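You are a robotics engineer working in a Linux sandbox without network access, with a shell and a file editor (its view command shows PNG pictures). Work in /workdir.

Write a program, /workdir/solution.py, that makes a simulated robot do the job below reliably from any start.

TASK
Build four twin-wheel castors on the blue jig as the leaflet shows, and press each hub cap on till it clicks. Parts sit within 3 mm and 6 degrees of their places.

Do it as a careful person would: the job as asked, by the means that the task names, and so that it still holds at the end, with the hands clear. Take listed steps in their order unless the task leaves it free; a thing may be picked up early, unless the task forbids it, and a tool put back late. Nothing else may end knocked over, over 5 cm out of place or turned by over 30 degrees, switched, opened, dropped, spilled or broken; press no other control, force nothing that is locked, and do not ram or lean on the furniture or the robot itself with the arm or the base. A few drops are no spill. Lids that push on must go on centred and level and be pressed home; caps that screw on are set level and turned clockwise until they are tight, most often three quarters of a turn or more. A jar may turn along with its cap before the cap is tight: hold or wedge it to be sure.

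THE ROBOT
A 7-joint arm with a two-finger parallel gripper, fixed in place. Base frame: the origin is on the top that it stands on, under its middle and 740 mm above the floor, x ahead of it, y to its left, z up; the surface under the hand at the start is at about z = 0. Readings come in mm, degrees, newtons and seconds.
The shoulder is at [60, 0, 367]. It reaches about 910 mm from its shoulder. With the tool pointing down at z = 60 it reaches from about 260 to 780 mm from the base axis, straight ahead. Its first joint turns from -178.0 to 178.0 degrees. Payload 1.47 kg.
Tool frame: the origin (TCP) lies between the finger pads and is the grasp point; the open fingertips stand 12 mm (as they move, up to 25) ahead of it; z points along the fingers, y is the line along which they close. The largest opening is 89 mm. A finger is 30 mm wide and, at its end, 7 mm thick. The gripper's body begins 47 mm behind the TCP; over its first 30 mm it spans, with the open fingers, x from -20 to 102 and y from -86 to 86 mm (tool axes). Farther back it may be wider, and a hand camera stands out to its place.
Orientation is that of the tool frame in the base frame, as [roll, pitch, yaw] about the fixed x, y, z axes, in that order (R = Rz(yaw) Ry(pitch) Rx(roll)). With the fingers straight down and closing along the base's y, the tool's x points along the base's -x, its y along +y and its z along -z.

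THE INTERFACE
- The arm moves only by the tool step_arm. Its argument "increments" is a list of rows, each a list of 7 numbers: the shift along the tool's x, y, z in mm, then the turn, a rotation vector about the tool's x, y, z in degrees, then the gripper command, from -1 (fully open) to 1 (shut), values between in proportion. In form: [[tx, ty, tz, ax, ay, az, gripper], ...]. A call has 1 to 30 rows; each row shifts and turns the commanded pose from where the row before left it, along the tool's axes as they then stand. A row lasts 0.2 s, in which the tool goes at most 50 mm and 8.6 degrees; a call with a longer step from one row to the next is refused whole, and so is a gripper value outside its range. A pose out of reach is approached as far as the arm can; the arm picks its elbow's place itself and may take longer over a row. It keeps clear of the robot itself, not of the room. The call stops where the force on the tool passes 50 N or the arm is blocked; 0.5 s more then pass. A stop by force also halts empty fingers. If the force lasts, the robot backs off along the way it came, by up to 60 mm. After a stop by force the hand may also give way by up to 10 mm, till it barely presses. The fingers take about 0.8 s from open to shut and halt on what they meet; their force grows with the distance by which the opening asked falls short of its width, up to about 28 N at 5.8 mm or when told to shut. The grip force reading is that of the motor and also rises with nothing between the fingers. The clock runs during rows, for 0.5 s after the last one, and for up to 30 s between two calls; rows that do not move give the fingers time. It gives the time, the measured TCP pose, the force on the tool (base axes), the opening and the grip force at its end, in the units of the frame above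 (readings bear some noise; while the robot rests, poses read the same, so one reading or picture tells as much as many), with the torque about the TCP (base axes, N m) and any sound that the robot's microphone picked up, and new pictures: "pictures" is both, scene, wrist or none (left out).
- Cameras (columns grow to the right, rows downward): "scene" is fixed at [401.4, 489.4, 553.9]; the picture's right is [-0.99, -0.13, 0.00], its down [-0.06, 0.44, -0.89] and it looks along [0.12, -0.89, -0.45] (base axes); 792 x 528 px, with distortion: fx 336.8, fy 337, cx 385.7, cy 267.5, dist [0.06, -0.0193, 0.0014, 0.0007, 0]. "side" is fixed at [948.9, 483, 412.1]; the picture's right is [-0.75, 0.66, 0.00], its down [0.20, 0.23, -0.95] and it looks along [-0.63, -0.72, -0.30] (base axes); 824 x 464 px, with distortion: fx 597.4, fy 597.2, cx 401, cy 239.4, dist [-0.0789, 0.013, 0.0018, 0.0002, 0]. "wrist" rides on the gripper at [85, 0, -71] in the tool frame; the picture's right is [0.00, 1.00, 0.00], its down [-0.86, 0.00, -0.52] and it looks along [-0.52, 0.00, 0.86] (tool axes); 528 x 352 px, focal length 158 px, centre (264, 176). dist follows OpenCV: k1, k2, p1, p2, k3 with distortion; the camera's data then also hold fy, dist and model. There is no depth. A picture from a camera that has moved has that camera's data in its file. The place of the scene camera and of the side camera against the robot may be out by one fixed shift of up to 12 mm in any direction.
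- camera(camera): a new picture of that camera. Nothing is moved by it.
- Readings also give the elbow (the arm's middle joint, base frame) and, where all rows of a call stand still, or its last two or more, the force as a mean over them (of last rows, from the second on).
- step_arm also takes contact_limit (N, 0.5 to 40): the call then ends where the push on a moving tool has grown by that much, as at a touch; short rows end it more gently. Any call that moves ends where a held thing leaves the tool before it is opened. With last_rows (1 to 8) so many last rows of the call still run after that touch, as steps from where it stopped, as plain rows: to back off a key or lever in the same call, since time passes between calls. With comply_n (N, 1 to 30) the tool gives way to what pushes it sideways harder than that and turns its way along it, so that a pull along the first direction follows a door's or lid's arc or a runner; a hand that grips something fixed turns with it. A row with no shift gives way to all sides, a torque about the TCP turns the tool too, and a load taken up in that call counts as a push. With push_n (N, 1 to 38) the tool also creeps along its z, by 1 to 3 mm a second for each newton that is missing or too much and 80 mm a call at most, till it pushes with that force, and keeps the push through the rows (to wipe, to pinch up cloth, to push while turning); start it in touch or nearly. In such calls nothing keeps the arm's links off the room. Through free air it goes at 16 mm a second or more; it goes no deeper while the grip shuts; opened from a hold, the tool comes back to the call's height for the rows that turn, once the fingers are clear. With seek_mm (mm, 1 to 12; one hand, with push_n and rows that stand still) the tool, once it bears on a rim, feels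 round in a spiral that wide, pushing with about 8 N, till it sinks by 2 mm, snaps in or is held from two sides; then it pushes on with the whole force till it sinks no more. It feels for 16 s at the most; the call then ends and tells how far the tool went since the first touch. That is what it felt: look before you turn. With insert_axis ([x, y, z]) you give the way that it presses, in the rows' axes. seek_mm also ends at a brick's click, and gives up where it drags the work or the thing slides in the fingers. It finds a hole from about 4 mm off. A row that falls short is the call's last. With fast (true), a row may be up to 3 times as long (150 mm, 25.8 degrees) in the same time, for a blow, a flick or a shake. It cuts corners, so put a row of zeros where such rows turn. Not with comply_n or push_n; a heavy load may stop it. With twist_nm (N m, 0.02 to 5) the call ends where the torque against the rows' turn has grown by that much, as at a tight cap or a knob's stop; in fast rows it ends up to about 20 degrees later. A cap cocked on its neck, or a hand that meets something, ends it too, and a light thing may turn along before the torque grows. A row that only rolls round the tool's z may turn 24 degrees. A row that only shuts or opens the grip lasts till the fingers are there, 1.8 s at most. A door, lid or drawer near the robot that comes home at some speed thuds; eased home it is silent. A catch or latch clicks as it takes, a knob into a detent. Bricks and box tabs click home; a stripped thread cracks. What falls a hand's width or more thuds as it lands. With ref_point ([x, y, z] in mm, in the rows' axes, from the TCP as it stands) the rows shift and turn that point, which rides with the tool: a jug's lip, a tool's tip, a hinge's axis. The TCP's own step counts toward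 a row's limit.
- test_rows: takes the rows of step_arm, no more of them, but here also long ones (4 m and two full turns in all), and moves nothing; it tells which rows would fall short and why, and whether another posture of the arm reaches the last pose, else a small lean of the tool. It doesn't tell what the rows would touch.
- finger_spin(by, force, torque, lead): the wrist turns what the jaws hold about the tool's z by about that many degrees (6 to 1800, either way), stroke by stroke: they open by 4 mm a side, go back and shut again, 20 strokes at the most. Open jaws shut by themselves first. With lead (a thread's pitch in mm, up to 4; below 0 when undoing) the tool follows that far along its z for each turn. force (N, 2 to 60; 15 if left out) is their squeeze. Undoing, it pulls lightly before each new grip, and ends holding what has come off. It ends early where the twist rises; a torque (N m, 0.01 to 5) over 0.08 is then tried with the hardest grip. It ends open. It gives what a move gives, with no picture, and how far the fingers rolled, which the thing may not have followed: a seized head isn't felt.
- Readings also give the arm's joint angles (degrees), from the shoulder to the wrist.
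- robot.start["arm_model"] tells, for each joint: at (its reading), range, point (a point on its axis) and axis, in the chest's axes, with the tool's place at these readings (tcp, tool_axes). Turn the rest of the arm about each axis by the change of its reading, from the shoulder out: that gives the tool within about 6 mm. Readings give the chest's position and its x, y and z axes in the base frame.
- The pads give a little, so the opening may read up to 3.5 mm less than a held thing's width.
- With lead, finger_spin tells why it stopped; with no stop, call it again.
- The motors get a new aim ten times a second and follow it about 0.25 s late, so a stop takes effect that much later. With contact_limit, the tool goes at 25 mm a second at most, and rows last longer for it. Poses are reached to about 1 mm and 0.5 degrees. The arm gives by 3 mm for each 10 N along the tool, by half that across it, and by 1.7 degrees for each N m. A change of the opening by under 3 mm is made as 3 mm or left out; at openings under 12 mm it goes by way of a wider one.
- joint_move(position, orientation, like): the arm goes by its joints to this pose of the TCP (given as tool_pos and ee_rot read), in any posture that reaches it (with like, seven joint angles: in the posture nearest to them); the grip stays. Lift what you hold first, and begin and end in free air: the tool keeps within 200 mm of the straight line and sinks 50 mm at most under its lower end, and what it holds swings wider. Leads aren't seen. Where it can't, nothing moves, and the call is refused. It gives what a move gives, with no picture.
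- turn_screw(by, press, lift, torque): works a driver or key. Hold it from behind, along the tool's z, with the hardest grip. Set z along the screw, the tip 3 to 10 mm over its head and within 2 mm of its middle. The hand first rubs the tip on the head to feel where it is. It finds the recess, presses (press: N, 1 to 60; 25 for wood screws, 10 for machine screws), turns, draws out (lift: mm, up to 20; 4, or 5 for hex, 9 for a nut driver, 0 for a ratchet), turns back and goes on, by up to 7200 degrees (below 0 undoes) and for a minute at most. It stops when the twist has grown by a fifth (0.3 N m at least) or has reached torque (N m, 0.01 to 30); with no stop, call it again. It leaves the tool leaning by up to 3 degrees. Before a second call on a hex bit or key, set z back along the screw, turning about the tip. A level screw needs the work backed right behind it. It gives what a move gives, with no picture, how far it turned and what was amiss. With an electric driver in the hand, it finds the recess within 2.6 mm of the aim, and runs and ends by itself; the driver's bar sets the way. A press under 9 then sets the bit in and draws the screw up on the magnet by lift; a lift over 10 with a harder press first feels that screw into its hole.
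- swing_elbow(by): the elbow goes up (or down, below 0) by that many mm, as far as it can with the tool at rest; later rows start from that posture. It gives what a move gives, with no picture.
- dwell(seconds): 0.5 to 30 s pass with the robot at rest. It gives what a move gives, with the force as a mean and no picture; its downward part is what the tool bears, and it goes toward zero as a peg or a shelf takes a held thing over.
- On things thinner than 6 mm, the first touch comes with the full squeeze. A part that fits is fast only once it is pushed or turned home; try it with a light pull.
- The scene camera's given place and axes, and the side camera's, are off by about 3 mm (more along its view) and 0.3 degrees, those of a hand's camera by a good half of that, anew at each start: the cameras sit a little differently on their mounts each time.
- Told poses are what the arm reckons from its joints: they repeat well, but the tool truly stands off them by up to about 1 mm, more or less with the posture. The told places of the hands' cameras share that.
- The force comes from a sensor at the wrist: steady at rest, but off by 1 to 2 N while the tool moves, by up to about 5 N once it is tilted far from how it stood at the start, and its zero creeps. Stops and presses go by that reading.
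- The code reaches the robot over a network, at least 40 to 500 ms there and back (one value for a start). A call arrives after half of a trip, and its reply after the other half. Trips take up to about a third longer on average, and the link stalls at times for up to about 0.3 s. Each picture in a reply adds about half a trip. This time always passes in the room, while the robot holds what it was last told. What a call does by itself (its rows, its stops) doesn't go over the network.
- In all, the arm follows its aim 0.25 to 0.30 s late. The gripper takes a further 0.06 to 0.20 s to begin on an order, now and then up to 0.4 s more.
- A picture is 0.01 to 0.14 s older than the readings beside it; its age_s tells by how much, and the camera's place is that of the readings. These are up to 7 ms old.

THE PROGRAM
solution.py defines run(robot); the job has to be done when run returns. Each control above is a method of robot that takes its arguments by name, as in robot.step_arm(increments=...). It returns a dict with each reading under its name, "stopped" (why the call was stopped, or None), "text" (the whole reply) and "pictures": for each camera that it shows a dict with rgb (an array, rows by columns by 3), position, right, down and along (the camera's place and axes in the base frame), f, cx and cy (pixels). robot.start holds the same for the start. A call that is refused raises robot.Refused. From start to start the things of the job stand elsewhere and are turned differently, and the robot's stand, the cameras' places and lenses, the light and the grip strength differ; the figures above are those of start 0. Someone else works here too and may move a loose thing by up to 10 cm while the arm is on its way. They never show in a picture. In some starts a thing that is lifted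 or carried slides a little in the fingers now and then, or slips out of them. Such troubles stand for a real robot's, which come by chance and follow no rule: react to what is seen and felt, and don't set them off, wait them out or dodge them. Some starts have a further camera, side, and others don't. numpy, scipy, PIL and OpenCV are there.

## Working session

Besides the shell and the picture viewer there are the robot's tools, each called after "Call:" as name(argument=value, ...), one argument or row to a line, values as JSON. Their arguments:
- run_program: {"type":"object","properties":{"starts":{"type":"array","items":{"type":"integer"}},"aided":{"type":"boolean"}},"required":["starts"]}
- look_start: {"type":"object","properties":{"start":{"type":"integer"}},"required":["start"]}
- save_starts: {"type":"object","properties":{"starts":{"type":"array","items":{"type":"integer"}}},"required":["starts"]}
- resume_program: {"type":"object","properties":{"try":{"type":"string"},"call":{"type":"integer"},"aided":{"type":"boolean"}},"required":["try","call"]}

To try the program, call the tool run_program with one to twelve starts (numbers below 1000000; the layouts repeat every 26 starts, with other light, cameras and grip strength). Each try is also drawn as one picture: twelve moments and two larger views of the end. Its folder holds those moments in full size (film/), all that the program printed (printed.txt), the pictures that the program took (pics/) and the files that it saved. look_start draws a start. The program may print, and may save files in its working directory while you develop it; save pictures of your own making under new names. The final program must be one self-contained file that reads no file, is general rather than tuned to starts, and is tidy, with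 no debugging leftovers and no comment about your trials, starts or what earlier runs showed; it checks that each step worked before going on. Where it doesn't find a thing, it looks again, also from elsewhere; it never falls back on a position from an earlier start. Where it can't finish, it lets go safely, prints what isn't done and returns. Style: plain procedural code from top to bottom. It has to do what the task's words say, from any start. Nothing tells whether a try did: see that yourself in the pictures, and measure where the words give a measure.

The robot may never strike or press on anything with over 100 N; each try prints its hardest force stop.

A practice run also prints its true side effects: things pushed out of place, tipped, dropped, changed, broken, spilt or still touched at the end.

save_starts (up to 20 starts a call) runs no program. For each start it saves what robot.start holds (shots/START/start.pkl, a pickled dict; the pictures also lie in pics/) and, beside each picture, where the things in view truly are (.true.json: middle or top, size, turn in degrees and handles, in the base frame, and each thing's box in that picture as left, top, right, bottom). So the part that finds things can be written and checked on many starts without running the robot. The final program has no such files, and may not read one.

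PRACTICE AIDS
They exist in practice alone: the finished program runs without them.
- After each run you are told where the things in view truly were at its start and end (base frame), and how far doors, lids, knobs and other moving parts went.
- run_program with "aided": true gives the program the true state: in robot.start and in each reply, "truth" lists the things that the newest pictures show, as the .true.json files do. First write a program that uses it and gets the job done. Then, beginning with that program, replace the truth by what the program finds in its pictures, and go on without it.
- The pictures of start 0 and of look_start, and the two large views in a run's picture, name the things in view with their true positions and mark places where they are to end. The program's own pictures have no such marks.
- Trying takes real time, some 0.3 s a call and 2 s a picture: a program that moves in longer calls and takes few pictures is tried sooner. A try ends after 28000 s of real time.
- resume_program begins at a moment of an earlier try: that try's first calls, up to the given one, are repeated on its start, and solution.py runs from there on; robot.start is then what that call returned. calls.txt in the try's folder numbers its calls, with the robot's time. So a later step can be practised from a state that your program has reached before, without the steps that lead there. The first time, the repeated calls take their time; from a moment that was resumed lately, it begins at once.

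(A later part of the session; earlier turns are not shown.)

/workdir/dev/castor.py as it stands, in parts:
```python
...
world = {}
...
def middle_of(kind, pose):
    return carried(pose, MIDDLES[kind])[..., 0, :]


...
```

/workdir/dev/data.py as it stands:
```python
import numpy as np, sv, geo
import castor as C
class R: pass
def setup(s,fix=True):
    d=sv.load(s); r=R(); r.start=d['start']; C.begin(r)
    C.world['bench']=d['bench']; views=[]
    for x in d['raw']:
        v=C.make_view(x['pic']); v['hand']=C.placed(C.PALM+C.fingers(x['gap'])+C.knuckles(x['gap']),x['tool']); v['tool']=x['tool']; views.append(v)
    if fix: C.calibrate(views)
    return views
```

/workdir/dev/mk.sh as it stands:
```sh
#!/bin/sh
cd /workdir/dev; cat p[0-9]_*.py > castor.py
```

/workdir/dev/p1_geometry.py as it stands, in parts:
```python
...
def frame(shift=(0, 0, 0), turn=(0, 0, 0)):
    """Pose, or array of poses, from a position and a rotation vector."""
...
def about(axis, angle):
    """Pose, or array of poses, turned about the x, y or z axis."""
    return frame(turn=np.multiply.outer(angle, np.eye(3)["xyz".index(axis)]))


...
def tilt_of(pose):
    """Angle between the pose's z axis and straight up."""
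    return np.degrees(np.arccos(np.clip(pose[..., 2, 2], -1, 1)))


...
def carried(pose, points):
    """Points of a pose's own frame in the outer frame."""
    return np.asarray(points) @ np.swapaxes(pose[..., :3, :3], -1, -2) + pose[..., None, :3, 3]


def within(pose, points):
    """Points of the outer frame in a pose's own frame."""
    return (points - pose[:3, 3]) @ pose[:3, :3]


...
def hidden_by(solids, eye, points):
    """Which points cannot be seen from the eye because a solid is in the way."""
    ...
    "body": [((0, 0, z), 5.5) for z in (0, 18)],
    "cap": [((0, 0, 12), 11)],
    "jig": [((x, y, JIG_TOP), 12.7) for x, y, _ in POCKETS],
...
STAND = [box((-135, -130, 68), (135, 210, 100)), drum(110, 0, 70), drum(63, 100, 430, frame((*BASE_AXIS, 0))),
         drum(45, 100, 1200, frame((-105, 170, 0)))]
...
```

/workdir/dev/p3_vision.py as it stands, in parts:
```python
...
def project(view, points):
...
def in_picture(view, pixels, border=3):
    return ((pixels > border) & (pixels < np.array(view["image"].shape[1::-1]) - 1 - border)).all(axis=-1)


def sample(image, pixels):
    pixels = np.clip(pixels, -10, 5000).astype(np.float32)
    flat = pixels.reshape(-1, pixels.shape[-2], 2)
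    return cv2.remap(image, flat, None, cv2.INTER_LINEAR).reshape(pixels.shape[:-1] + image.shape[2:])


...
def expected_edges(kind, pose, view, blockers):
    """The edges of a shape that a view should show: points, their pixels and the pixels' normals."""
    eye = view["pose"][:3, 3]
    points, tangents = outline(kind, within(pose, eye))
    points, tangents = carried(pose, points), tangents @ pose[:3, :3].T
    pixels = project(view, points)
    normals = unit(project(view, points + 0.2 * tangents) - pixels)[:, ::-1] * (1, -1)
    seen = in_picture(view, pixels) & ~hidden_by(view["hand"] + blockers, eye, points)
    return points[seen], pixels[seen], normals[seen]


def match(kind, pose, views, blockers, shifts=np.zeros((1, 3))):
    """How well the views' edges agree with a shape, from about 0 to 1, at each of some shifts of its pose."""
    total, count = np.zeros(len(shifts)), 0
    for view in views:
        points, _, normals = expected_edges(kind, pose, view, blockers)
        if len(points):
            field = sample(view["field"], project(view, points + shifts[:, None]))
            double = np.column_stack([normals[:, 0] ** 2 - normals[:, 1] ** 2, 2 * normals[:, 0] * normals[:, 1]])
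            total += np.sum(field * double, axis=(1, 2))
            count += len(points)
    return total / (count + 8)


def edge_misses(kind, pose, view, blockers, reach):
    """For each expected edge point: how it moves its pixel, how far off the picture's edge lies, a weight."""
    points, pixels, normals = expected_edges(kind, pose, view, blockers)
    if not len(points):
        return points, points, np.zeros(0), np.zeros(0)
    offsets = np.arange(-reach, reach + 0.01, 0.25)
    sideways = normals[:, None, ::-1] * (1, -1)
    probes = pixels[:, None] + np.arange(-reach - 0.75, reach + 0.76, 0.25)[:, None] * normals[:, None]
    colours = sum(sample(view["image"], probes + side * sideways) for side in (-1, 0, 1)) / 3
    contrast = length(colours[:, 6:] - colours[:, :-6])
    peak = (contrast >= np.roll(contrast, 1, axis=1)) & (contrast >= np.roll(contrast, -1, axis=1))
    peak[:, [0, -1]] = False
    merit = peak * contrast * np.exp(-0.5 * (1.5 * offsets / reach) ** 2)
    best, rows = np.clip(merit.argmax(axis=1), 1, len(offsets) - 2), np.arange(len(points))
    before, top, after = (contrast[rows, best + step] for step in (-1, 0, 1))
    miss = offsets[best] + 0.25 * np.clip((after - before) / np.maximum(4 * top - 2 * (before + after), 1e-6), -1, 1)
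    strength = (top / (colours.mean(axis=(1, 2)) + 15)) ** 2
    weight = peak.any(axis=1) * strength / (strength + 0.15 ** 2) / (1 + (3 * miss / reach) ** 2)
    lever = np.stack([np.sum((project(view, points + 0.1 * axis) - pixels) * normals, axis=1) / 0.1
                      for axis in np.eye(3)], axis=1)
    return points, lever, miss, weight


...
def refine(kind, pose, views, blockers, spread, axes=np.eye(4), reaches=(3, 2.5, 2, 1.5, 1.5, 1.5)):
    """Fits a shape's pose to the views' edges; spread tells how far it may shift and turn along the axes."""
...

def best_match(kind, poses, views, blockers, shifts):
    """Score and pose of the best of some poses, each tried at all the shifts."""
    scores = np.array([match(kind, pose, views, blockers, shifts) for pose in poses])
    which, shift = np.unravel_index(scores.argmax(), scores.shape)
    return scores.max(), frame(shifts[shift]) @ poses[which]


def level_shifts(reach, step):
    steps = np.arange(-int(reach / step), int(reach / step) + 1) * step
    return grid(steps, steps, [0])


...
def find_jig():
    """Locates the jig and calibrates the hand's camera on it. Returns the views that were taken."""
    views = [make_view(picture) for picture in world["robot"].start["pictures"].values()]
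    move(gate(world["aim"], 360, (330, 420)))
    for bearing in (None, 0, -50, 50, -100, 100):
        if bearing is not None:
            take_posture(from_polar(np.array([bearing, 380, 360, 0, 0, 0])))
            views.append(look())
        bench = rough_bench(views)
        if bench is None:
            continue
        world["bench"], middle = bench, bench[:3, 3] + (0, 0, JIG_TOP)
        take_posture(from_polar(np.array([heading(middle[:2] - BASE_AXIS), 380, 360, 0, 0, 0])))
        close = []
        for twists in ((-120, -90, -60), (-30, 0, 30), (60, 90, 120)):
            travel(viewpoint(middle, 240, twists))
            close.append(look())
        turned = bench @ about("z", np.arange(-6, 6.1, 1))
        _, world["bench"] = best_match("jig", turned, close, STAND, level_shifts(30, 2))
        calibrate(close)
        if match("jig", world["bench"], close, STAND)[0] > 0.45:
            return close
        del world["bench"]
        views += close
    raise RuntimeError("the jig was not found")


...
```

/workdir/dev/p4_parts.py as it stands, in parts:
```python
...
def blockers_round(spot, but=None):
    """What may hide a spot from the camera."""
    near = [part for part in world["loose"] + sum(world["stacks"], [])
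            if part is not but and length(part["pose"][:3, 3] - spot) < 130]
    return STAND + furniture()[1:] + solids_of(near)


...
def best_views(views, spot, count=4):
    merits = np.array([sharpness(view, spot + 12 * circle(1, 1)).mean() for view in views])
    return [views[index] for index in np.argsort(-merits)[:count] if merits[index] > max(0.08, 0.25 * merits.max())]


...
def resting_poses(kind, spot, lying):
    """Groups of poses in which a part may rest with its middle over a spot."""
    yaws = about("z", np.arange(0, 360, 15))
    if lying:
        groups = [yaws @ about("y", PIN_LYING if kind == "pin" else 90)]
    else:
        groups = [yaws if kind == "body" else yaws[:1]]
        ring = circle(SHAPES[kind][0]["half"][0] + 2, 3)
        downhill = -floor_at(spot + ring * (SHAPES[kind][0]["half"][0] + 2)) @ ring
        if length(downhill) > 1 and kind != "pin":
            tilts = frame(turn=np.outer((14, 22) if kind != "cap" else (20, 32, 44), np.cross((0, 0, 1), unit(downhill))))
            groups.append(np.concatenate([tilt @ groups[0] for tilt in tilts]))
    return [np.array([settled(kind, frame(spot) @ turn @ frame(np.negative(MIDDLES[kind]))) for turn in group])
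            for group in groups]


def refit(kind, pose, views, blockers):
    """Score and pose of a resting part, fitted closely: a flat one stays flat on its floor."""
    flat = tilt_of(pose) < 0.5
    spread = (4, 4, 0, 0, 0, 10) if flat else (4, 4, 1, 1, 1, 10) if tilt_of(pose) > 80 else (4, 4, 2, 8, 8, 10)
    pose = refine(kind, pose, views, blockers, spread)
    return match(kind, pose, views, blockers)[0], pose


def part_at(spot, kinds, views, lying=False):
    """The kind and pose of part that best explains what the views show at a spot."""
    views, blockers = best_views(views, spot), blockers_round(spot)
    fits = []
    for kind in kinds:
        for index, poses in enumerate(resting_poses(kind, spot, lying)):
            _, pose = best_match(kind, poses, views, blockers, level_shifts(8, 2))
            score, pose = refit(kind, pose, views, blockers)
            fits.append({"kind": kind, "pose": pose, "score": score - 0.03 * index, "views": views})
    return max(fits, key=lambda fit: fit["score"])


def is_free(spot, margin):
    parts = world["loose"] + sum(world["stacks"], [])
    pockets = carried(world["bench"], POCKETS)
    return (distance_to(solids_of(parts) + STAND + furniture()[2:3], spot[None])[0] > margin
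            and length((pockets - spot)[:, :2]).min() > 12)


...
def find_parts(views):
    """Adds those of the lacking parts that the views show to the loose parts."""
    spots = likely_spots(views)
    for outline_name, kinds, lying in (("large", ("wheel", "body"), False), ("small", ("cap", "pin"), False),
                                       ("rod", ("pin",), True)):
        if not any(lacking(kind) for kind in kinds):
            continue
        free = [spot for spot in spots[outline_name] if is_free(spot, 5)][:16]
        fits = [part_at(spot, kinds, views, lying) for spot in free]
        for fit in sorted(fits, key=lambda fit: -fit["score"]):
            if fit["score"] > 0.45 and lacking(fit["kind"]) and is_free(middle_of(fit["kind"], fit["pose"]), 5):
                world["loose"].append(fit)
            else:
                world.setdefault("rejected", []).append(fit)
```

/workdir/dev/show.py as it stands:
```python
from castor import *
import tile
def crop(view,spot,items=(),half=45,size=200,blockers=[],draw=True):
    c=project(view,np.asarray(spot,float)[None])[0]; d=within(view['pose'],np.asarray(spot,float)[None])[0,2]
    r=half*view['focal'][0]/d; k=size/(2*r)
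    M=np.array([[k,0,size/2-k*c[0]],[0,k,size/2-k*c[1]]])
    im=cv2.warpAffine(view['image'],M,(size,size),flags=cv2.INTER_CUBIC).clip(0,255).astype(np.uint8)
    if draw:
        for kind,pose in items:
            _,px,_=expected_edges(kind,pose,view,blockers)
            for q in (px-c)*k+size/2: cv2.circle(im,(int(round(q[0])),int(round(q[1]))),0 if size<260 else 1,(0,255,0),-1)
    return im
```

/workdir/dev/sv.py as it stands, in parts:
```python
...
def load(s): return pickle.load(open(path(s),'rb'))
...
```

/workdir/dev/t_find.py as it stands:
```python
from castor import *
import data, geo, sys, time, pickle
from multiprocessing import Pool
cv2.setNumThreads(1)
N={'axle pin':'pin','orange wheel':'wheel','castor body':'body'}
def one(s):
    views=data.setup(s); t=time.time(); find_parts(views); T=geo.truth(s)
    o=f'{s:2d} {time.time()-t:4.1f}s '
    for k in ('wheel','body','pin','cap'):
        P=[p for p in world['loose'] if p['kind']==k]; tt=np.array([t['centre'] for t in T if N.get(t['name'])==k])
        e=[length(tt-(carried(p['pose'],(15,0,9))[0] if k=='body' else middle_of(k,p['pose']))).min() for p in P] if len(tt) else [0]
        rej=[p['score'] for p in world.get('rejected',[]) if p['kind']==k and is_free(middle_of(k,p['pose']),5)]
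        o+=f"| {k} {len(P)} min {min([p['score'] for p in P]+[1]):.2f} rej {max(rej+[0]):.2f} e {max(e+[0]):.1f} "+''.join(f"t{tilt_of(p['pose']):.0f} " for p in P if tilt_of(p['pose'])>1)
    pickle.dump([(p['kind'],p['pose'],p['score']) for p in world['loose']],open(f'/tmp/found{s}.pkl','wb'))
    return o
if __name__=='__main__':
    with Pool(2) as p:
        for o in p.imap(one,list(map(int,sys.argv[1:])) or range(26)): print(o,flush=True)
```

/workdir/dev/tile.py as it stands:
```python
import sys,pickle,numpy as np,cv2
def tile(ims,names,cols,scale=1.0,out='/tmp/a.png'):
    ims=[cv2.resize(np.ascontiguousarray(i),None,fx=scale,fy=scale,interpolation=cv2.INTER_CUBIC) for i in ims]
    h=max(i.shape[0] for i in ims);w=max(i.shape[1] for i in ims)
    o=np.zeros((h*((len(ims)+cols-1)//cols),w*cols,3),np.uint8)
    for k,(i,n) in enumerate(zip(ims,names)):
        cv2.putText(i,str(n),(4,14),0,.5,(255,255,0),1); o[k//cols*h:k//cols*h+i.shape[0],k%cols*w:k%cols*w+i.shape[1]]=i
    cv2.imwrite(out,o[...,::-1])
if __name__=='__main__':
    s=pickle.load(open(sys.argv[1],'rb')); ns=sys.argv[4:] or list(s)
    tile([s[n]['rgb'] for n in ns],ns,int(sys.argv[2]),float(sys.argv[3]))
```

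View /tmp/a.png

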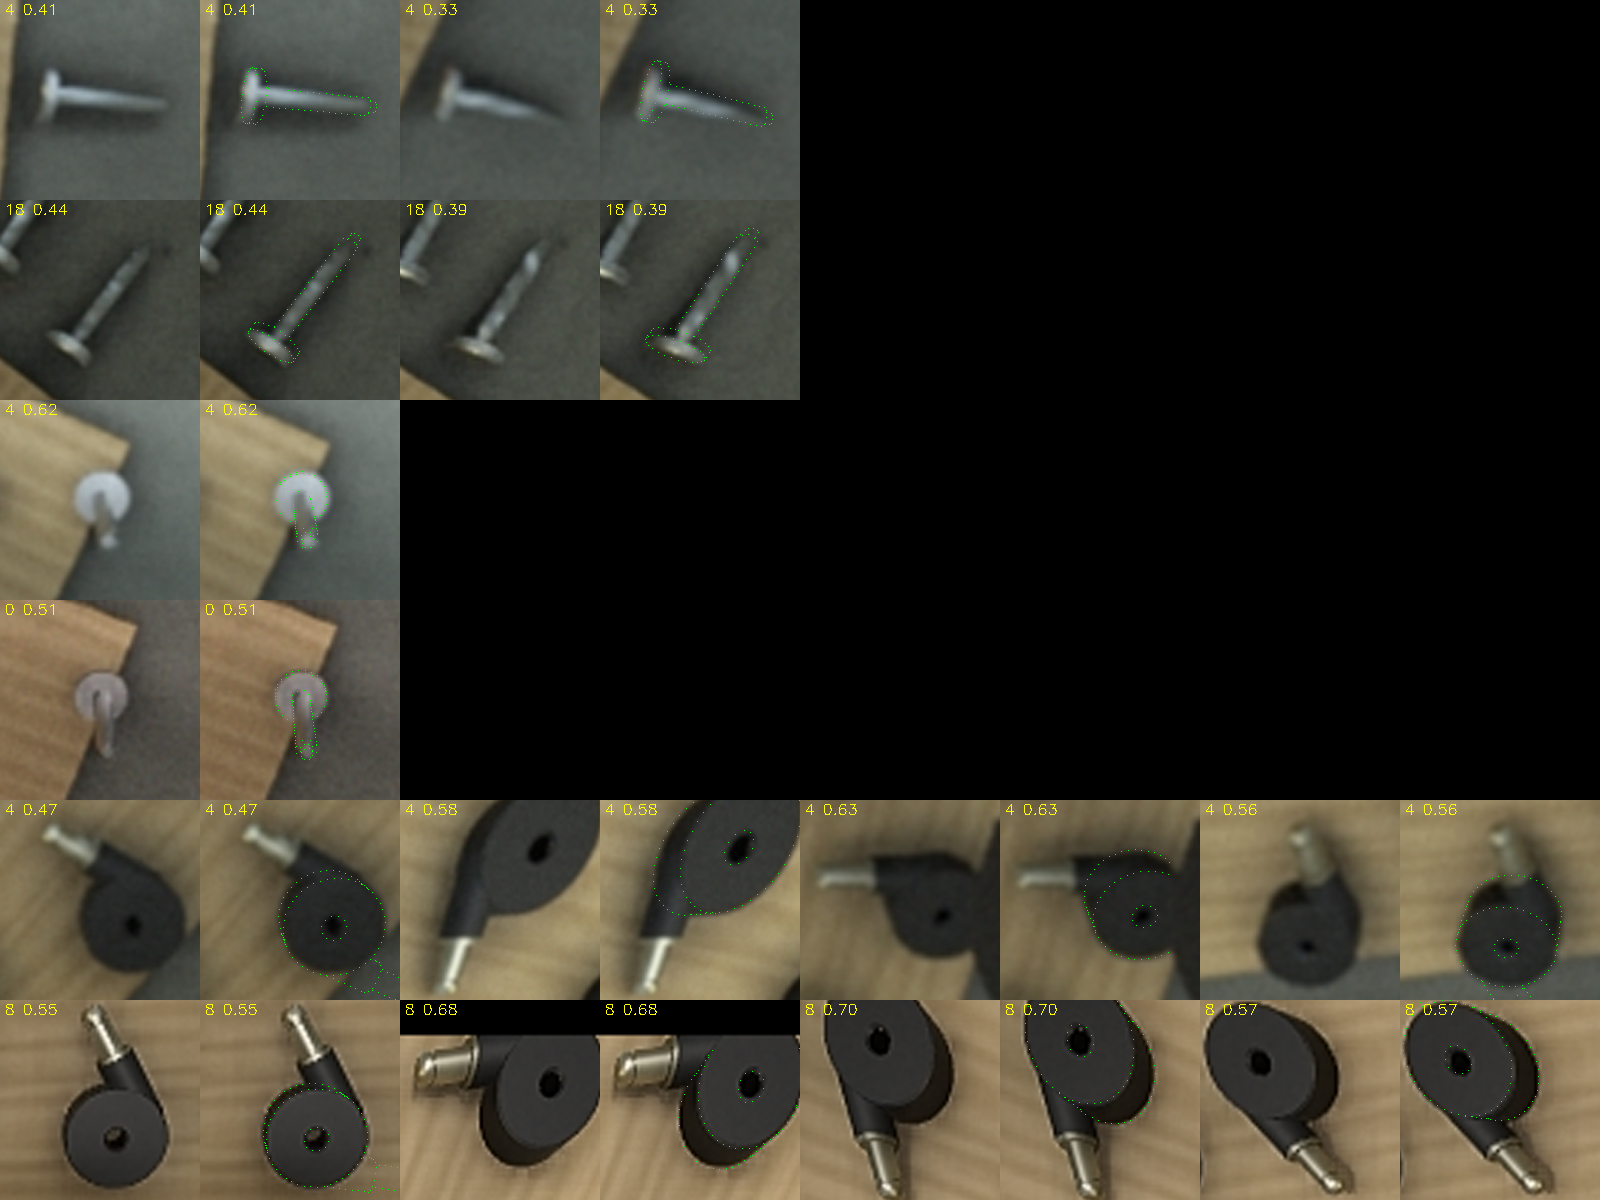

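```bash
cd /workdir/dev; python - <<'EOF'
s=open('p3_vision.py').read()
s=s.replace('''    seen = in_picture(view, pixels) & ~hidden_by(view["hand"] + blockers, eye, points)
    return points[seen]''','''    seen = np.flatnonzero(in_picture(view, pixels) & ~hidden_by(view["hand"] + blockers, eye, points))
    seen = seen[np.unique(np.floor(pixels[seen] / 2) @ (1, 1000), return_index=True)[1]]
    return points[seen]''')
old=s[s.index('def match('):s.index('def edge_misses')]
new='''def agreement(kind, pose, views, blockers, shifts=np.zeros((1, 3))):
    """How many expected edge points the views bear out, at each of some shifts of the pose, and of how many."""
    total, count = np.zeros(len(shifts)), 0
    for view in views:
        points, _, normals = expected_edges(kind, pose, view, blockers)
        if len(points):
            field = sample(view["field"], project(view, points + shifts[:, None]))
            double = np.column_stack([normals[:, 0] ** 2 - normals[:, 1] ** 2, 2 * normals[:, 0] * normals[:, 1]])
            total += np.sum(field * double, axis=(1, 2))
            count += len(points)
    return total, count


def match(kind, pose, views, blockers):
    """How well the views agree with a shape at a pose, from about 0 to 1."""
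    total, count = agreement(kind, pose, views, blockers)
    return total[0] / (count + 8)


'''
s=s.replace(old,new)
old=s[s.index('def best_match('):s.index('def level_shifts')]
new='''def best_match(kind, poses, views, blockers, shifts=np.zeros((1, 3))):
    """Of some poses, each tried at all the shifts, the one that explains most: its evidence and the pose."""
    evidence = np.array([total - 0.25 * count for total, count in
                         (agreement(kind, pose, views, blockers, shifts) for pose in poses)])
    which, shift = np.unravel_index(evidence.argmax(), evidence.shape)
    return evidence.max(), frame(shifts[shift]) @ poses[which]


'''
s=s.replace(old,new).replace('close, STAND)[0] > 0.45','close, STAND) > 0.45')
open('p3_vision.py','w').write(s)
s=open('p4_parts.py').read()
old=s[s.index('def refit('):s.index('def is_free')]
new='''def refit(kind, pose, views, blockers):
    """A resting part's pose, fitted closely: a flat one stays flat on its floor."""
    tilt = tilt_of(pose)
    spread = (4, 4, 0, 0, 0, 10) if tilt < 0.5 else (4, 4, 0.3, 0.3, 0.3, 10) if tilt > 80 else (4, 4, 2, 8, 8, 10)
    return refine(kind, pose, views, blockers, spread)


def part_at(spot, kinds, views, lying=False):
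    """The kind and pose of part that best explains what the views show at a spot."""
    views, blockers = best_views(views, spot), blockers_round(spot)
    fits = []
    for kind in kinds:
        for index, poses in enumerate(resting_poses(kind, spot, lying)):
            pose = refit(kind, best_match(kind, poses, views, blockers, level_shifts(8, 2))[1], views, blockers)
            if kind == "body":
                turned = pose @ about("z", np.arange(0, 360, 4))
                pose = refit(kind, best_match(kind, turned, views, blockers)[1], views, blockers)
            fits.append({"kind": kind, "pose": pose, "views": views, "score": match(kind, pose, views, blockers),
                         "evidence": best_match(kind, [pose], views, blockers)[0] * (1 - 0.1 * index)})
    return max(fits, key=lambda fit: fit["evidence"])


'''
s=s.replace(old,new).replace('''    yaws = about("z", np.arange(0, 360, 15))''','''    yaws = about("z", np.arange(0, 360, 10 if lying else 45))''').replace('fit["score"] > 0.45','fit["score"] > 0.33')
open('p4_parts.py','w').write(s)
s=open('p1_geometry.py').read()
s=s.replace('"cap": [((0, 0, 12), 11)],','"cap": [],')
open('p1_geometry.py','w').write(s)
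EOF
./mk.sh; export OMP_NUM_THREADS=1 OPENBLAS_NUM_THREADS=1; python t_find.py
```

```text
 0 15.2s | wheel 8 min 0.73 rej 0.00 e 3.0 t11 | body 4 min 0.68 rej 0.25 e 2.3 | pin 4 min 0.44 rej 0.00 e 2.1 | cap 4 min 0.57 rej 0.32 e 0.0 
 1 14.6s | wheel 8 min 0.75 rej 0.00 e 1.2 | body 4 min 0.68 rej 0.16 e 2.7 | pin 4 min 0.55 rej 0.00 e 1.4 | cap 4 min 0.56 rej 0.22 e 0.0 t35 
 2 19.2s | wheel 8 min 0.77 rej 0.00 e 2.2 t18 t13 | body 4 min 0.66 rej 0.25 e 3.1 | pin 4 min 0.46 rej 0.33 e 2.2 t99 | cap 4 min 0.34 rej 0.26 e 0.0 
 3 14.9s | wheel 8 min 0.78 rej 0.00 e 1.9 t16 | body 4 min 0.68 rej 0.23 e 1.3 | pin 4 min 0.50 rej 0.00 e 1.5 | cap 3 min 0.65 rej 0.33 e 0.0 t36 
 4 16.8s | wheel 8 min 0.71 rej 0.00 e 2.8 | body 4 min 0.60 rej 0.23 e 3.9 | pin 4 min 0.42 rej 0.36 e 2.6 t99 | cap 4 min 0.55 rej 0.27 e 0.0 
 5 19.0s | wheel 8 min 0.75 rej 0.00 e 2.8 | body 4 min 0.68 rej 0.25 e 1.1 | pin 4 min 0.53 rej 0.36 e 1.5 t99 | cap 4 min 0.62 rej 0.27 e 0.0 
 6 14.2s | wheel 8 min 0.66 rej 0.00 e 2.0 t16 | body 4 min 0.72 rej 0.15 e 2.6 | pin 4 min 0.55 rej 0.00 e 3.2 | cap 4 min 0.55 rej 0.25 e 0.0 t36 
 7 14.1s | wheel 8 min 0.74 rej 0.00 e 2.3 | body 4 min 0.64 rej 0.24 e 2.8 | pin 4 min 0.45 rej 0.00 e 3.3 | cap 4 min 0.51 rej 0.22 e 0.0 
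 8 14.5s | wheel 8 min 0.76 rej 0.00 e 2.3 | body 4 min 0.69 rej 0.25 e 2.7 | pin 4 min 0.51 rej 0.00 e 2.4 | cap 4 min 0.62 rej 0.24 e 0.0 
 9 16.5s | wheel 8 min 0.75 rej 0.00 e 2.6 t11 | body 4 min 0.68 rej 0.24 e 2.5 | pin 4 min 0.55 rej 0.00 e 1.9 | cap 4 min 0.53 rej 0.35 e 0.0 
10 14.4s | wheel 8 min 0.73 rej 0.00 e 4.1 | body 4 min 0.69 rej 0.17 e 2.1 | pin 4 min 0.43 rej 0.00 e 0.9 | cap 4 min 0.37 rej 0.30 e 0.0 t48 t44 t35 t46 
11 17.3s | wheel 8 min 0.77 rej 0.00 e 2.9 t16 | body 4 min 0.73 rej 0.21 e 3.7 | pin 4 min 0.54 rej 0.00 e 1.8 | cap 4 min 0.64 rej 0.27 e 0.0 
12 16.5s | wheel 8 min 0.75 rej 0.00 e 3.8 | body 4 min 0.71 rej 0.25 e 2.8 | pin 4 min 0.43 rej 0.38 e 1.2 t99 | cap 4 min 0.50 rej 0.22 e 0.0 t42 
13 14.7s | wheel 8 min 0.76 rej 0.00 e 1.7 t15 t20 | body 4 min 0.70 rej 0.22 e 1.1 | pin 4 min 0.55 rej 0.00 e 1.5 | cap 4 min 0.56 rej 0.22 e 0.0 
14 17.6s | wheel 8 min 0.75 rej 0.00 e 1.4 | body 4 min 0.65 rej 0.24 e 1.5 | pin 4 min 0.46 rej 0.00 e 1.3 | cap 4 min 0.52 rej 0.26 e 0.0 
15 20.0s | wheel 8 min 0.76 rej 0.18 e 4.8 | body 4 min 0.68 rej 0.22 e 3.4 | pin 4 min 0.48 rej 0.35 e 1.6 t99 | cap 4 min 0.47 rej 0.30 e 0.0 t46 
16 14.7s | wheel 8 min 0.77 rej 0.00 e 3.3 t14 t13 | body 4 min 0.72 rej 0.27 e 2.4 | pin 4 min 0.53 rej 0.00 e 2.4 | cap 4 min 0.40 rej 0.27 e 0.0 t41 
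17 16.2s | wheel 8 min 0.75 rej 0.00 e 2.2 t15 | body 4 min 0.69 rej 0.17 e 2.8 | pin 4 min 0.50 rej 0.00 e 3.5 | cap 4 min 0.48 rej 0.24 e 0.0 t34 
18 18.1s | wheel 8 min 0.68 rej 0.00 e 2.0 | body 4 min 0.69 rej 0.21 e 3.3 | pin 4 min 0.46 rej 0.33 e 2.7 t99 t99 | cap 4 min 0.55 rej 0.30 e 0.0 t35 
19 18.5s | wheel 8 min 0.75 rej 0.00 e 1.2 | body 4 min 0.71 rej 0.24 e 1.3 | pin 4 min 0.43 rej 0.40 e 1.3 t99 | cap 4 min 0.51 rej 0.28 e 0.0 
20 19.0s | wheel 8 min 0.76 rej 0.00 e 2.8 t14 t11 | body 4 min 0.70 rej 0.24 e 2.7 t1 | pin 4 min 0.43 rej 0.37 e 54.2 t99 | cap 4 min 0.58 rej 0.29 e 0.0 
21 24.6s | wheel 8 min 0.76 rej 0.00 e 3.3 t11 | body 4 min 0.69 rej 0.22 e 2.3 | pin 4 min 0.46 rej 0.36 e 5.8 t99 t99 | cap 4 min 0.48 rej 0.26 e 0.0 t15 
22 17.2s | wheel 8 min 0.75 rej 0.00 e 2.3 t17 | body 4 min 0.69 rej 0.21 e 2.8 | pin 4 min 0.55 rej 0.00 e 1.6 | cap 4 min 0.54 rej 0.31 e 0.0 t32 
23 19.2s | wheel 8 min 0.73 rej 0.00 e 2.3 | body 4 min 0.67 rej 0.24 e 1.5 | pin 4 min 0.43 rej 0.35 e 189.7 t99 t99 | cap 4 min 0.58 rej 0.27 e 0.0 
24 19.7s | wheel 8 min 0.74 rej 0.00 e 1.9 | body 4 min 0.68 rej 0.24 e 2.2 | pin 4 min 0.44 rej 0.35 e 1.5 t99 | cap 4 min 0.55 rej 0.26 e 0.0 
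25 19.5s | wheel 8 min 0.74 rej 0.00 e 3.5 | body 4 min 0.69 rej 0.23 e 2.6 | pin 4 min 0.51 rej 0.35 e 1.7 t99 | cap 4 min 0.57 rej 0.31 e 0.0 
```

```bash
cd /workdir/dev; cat > t_c.py <<'EOF'
from show import *
import data,geo,pickle
ims=[];ns=[]
for s,uv in ((2,None),(3,(143,-335)),(10,None),(16,None),(15,None),(21,None),(12,None)):
    views=data.setup(s); F=[f for f in pickle.load(open(f'/tmp/found{s}.pkl','rb')) if f[0]=='cap']; f=min(F,key=lambda f:f[2])
    spot=middle_of('cap',f[1])
    if uv: spot=carried(world['bench'],(*uv,10))[0]; g=part_at(spot,('cap',),views); f=('cap',g['pose'])
    print(s,within(world['bench'],spot).round(),tilt_of(f[1]).round())
    for v in best_views(views,spot,4):
        for d in (0,1): ims.append(crop(v,spot,[f[:2]],draw=d,half=35)); ns.append(f"{s} {match(f[0],f[1],[v],[]):.2f}")
    while len(ims)%8: ims.append(np.zeros((200,200,3),np.uint8)); ns.append('')
tile.tile(ims,ns,8)
EOF
python t_c.py
```

```text
2 [145. 360.  15.] 0.0
3 [ 143. -335.   10.] 19.0
10 [-146.  232.   13.] 46.0
16 [ 144. -325.   13.] 41.0
15 [-14. 375.  13.] 46.0
21 [-126.  351.   18.] 15.0
12 [ 34. 376.  12.] 42.0
```

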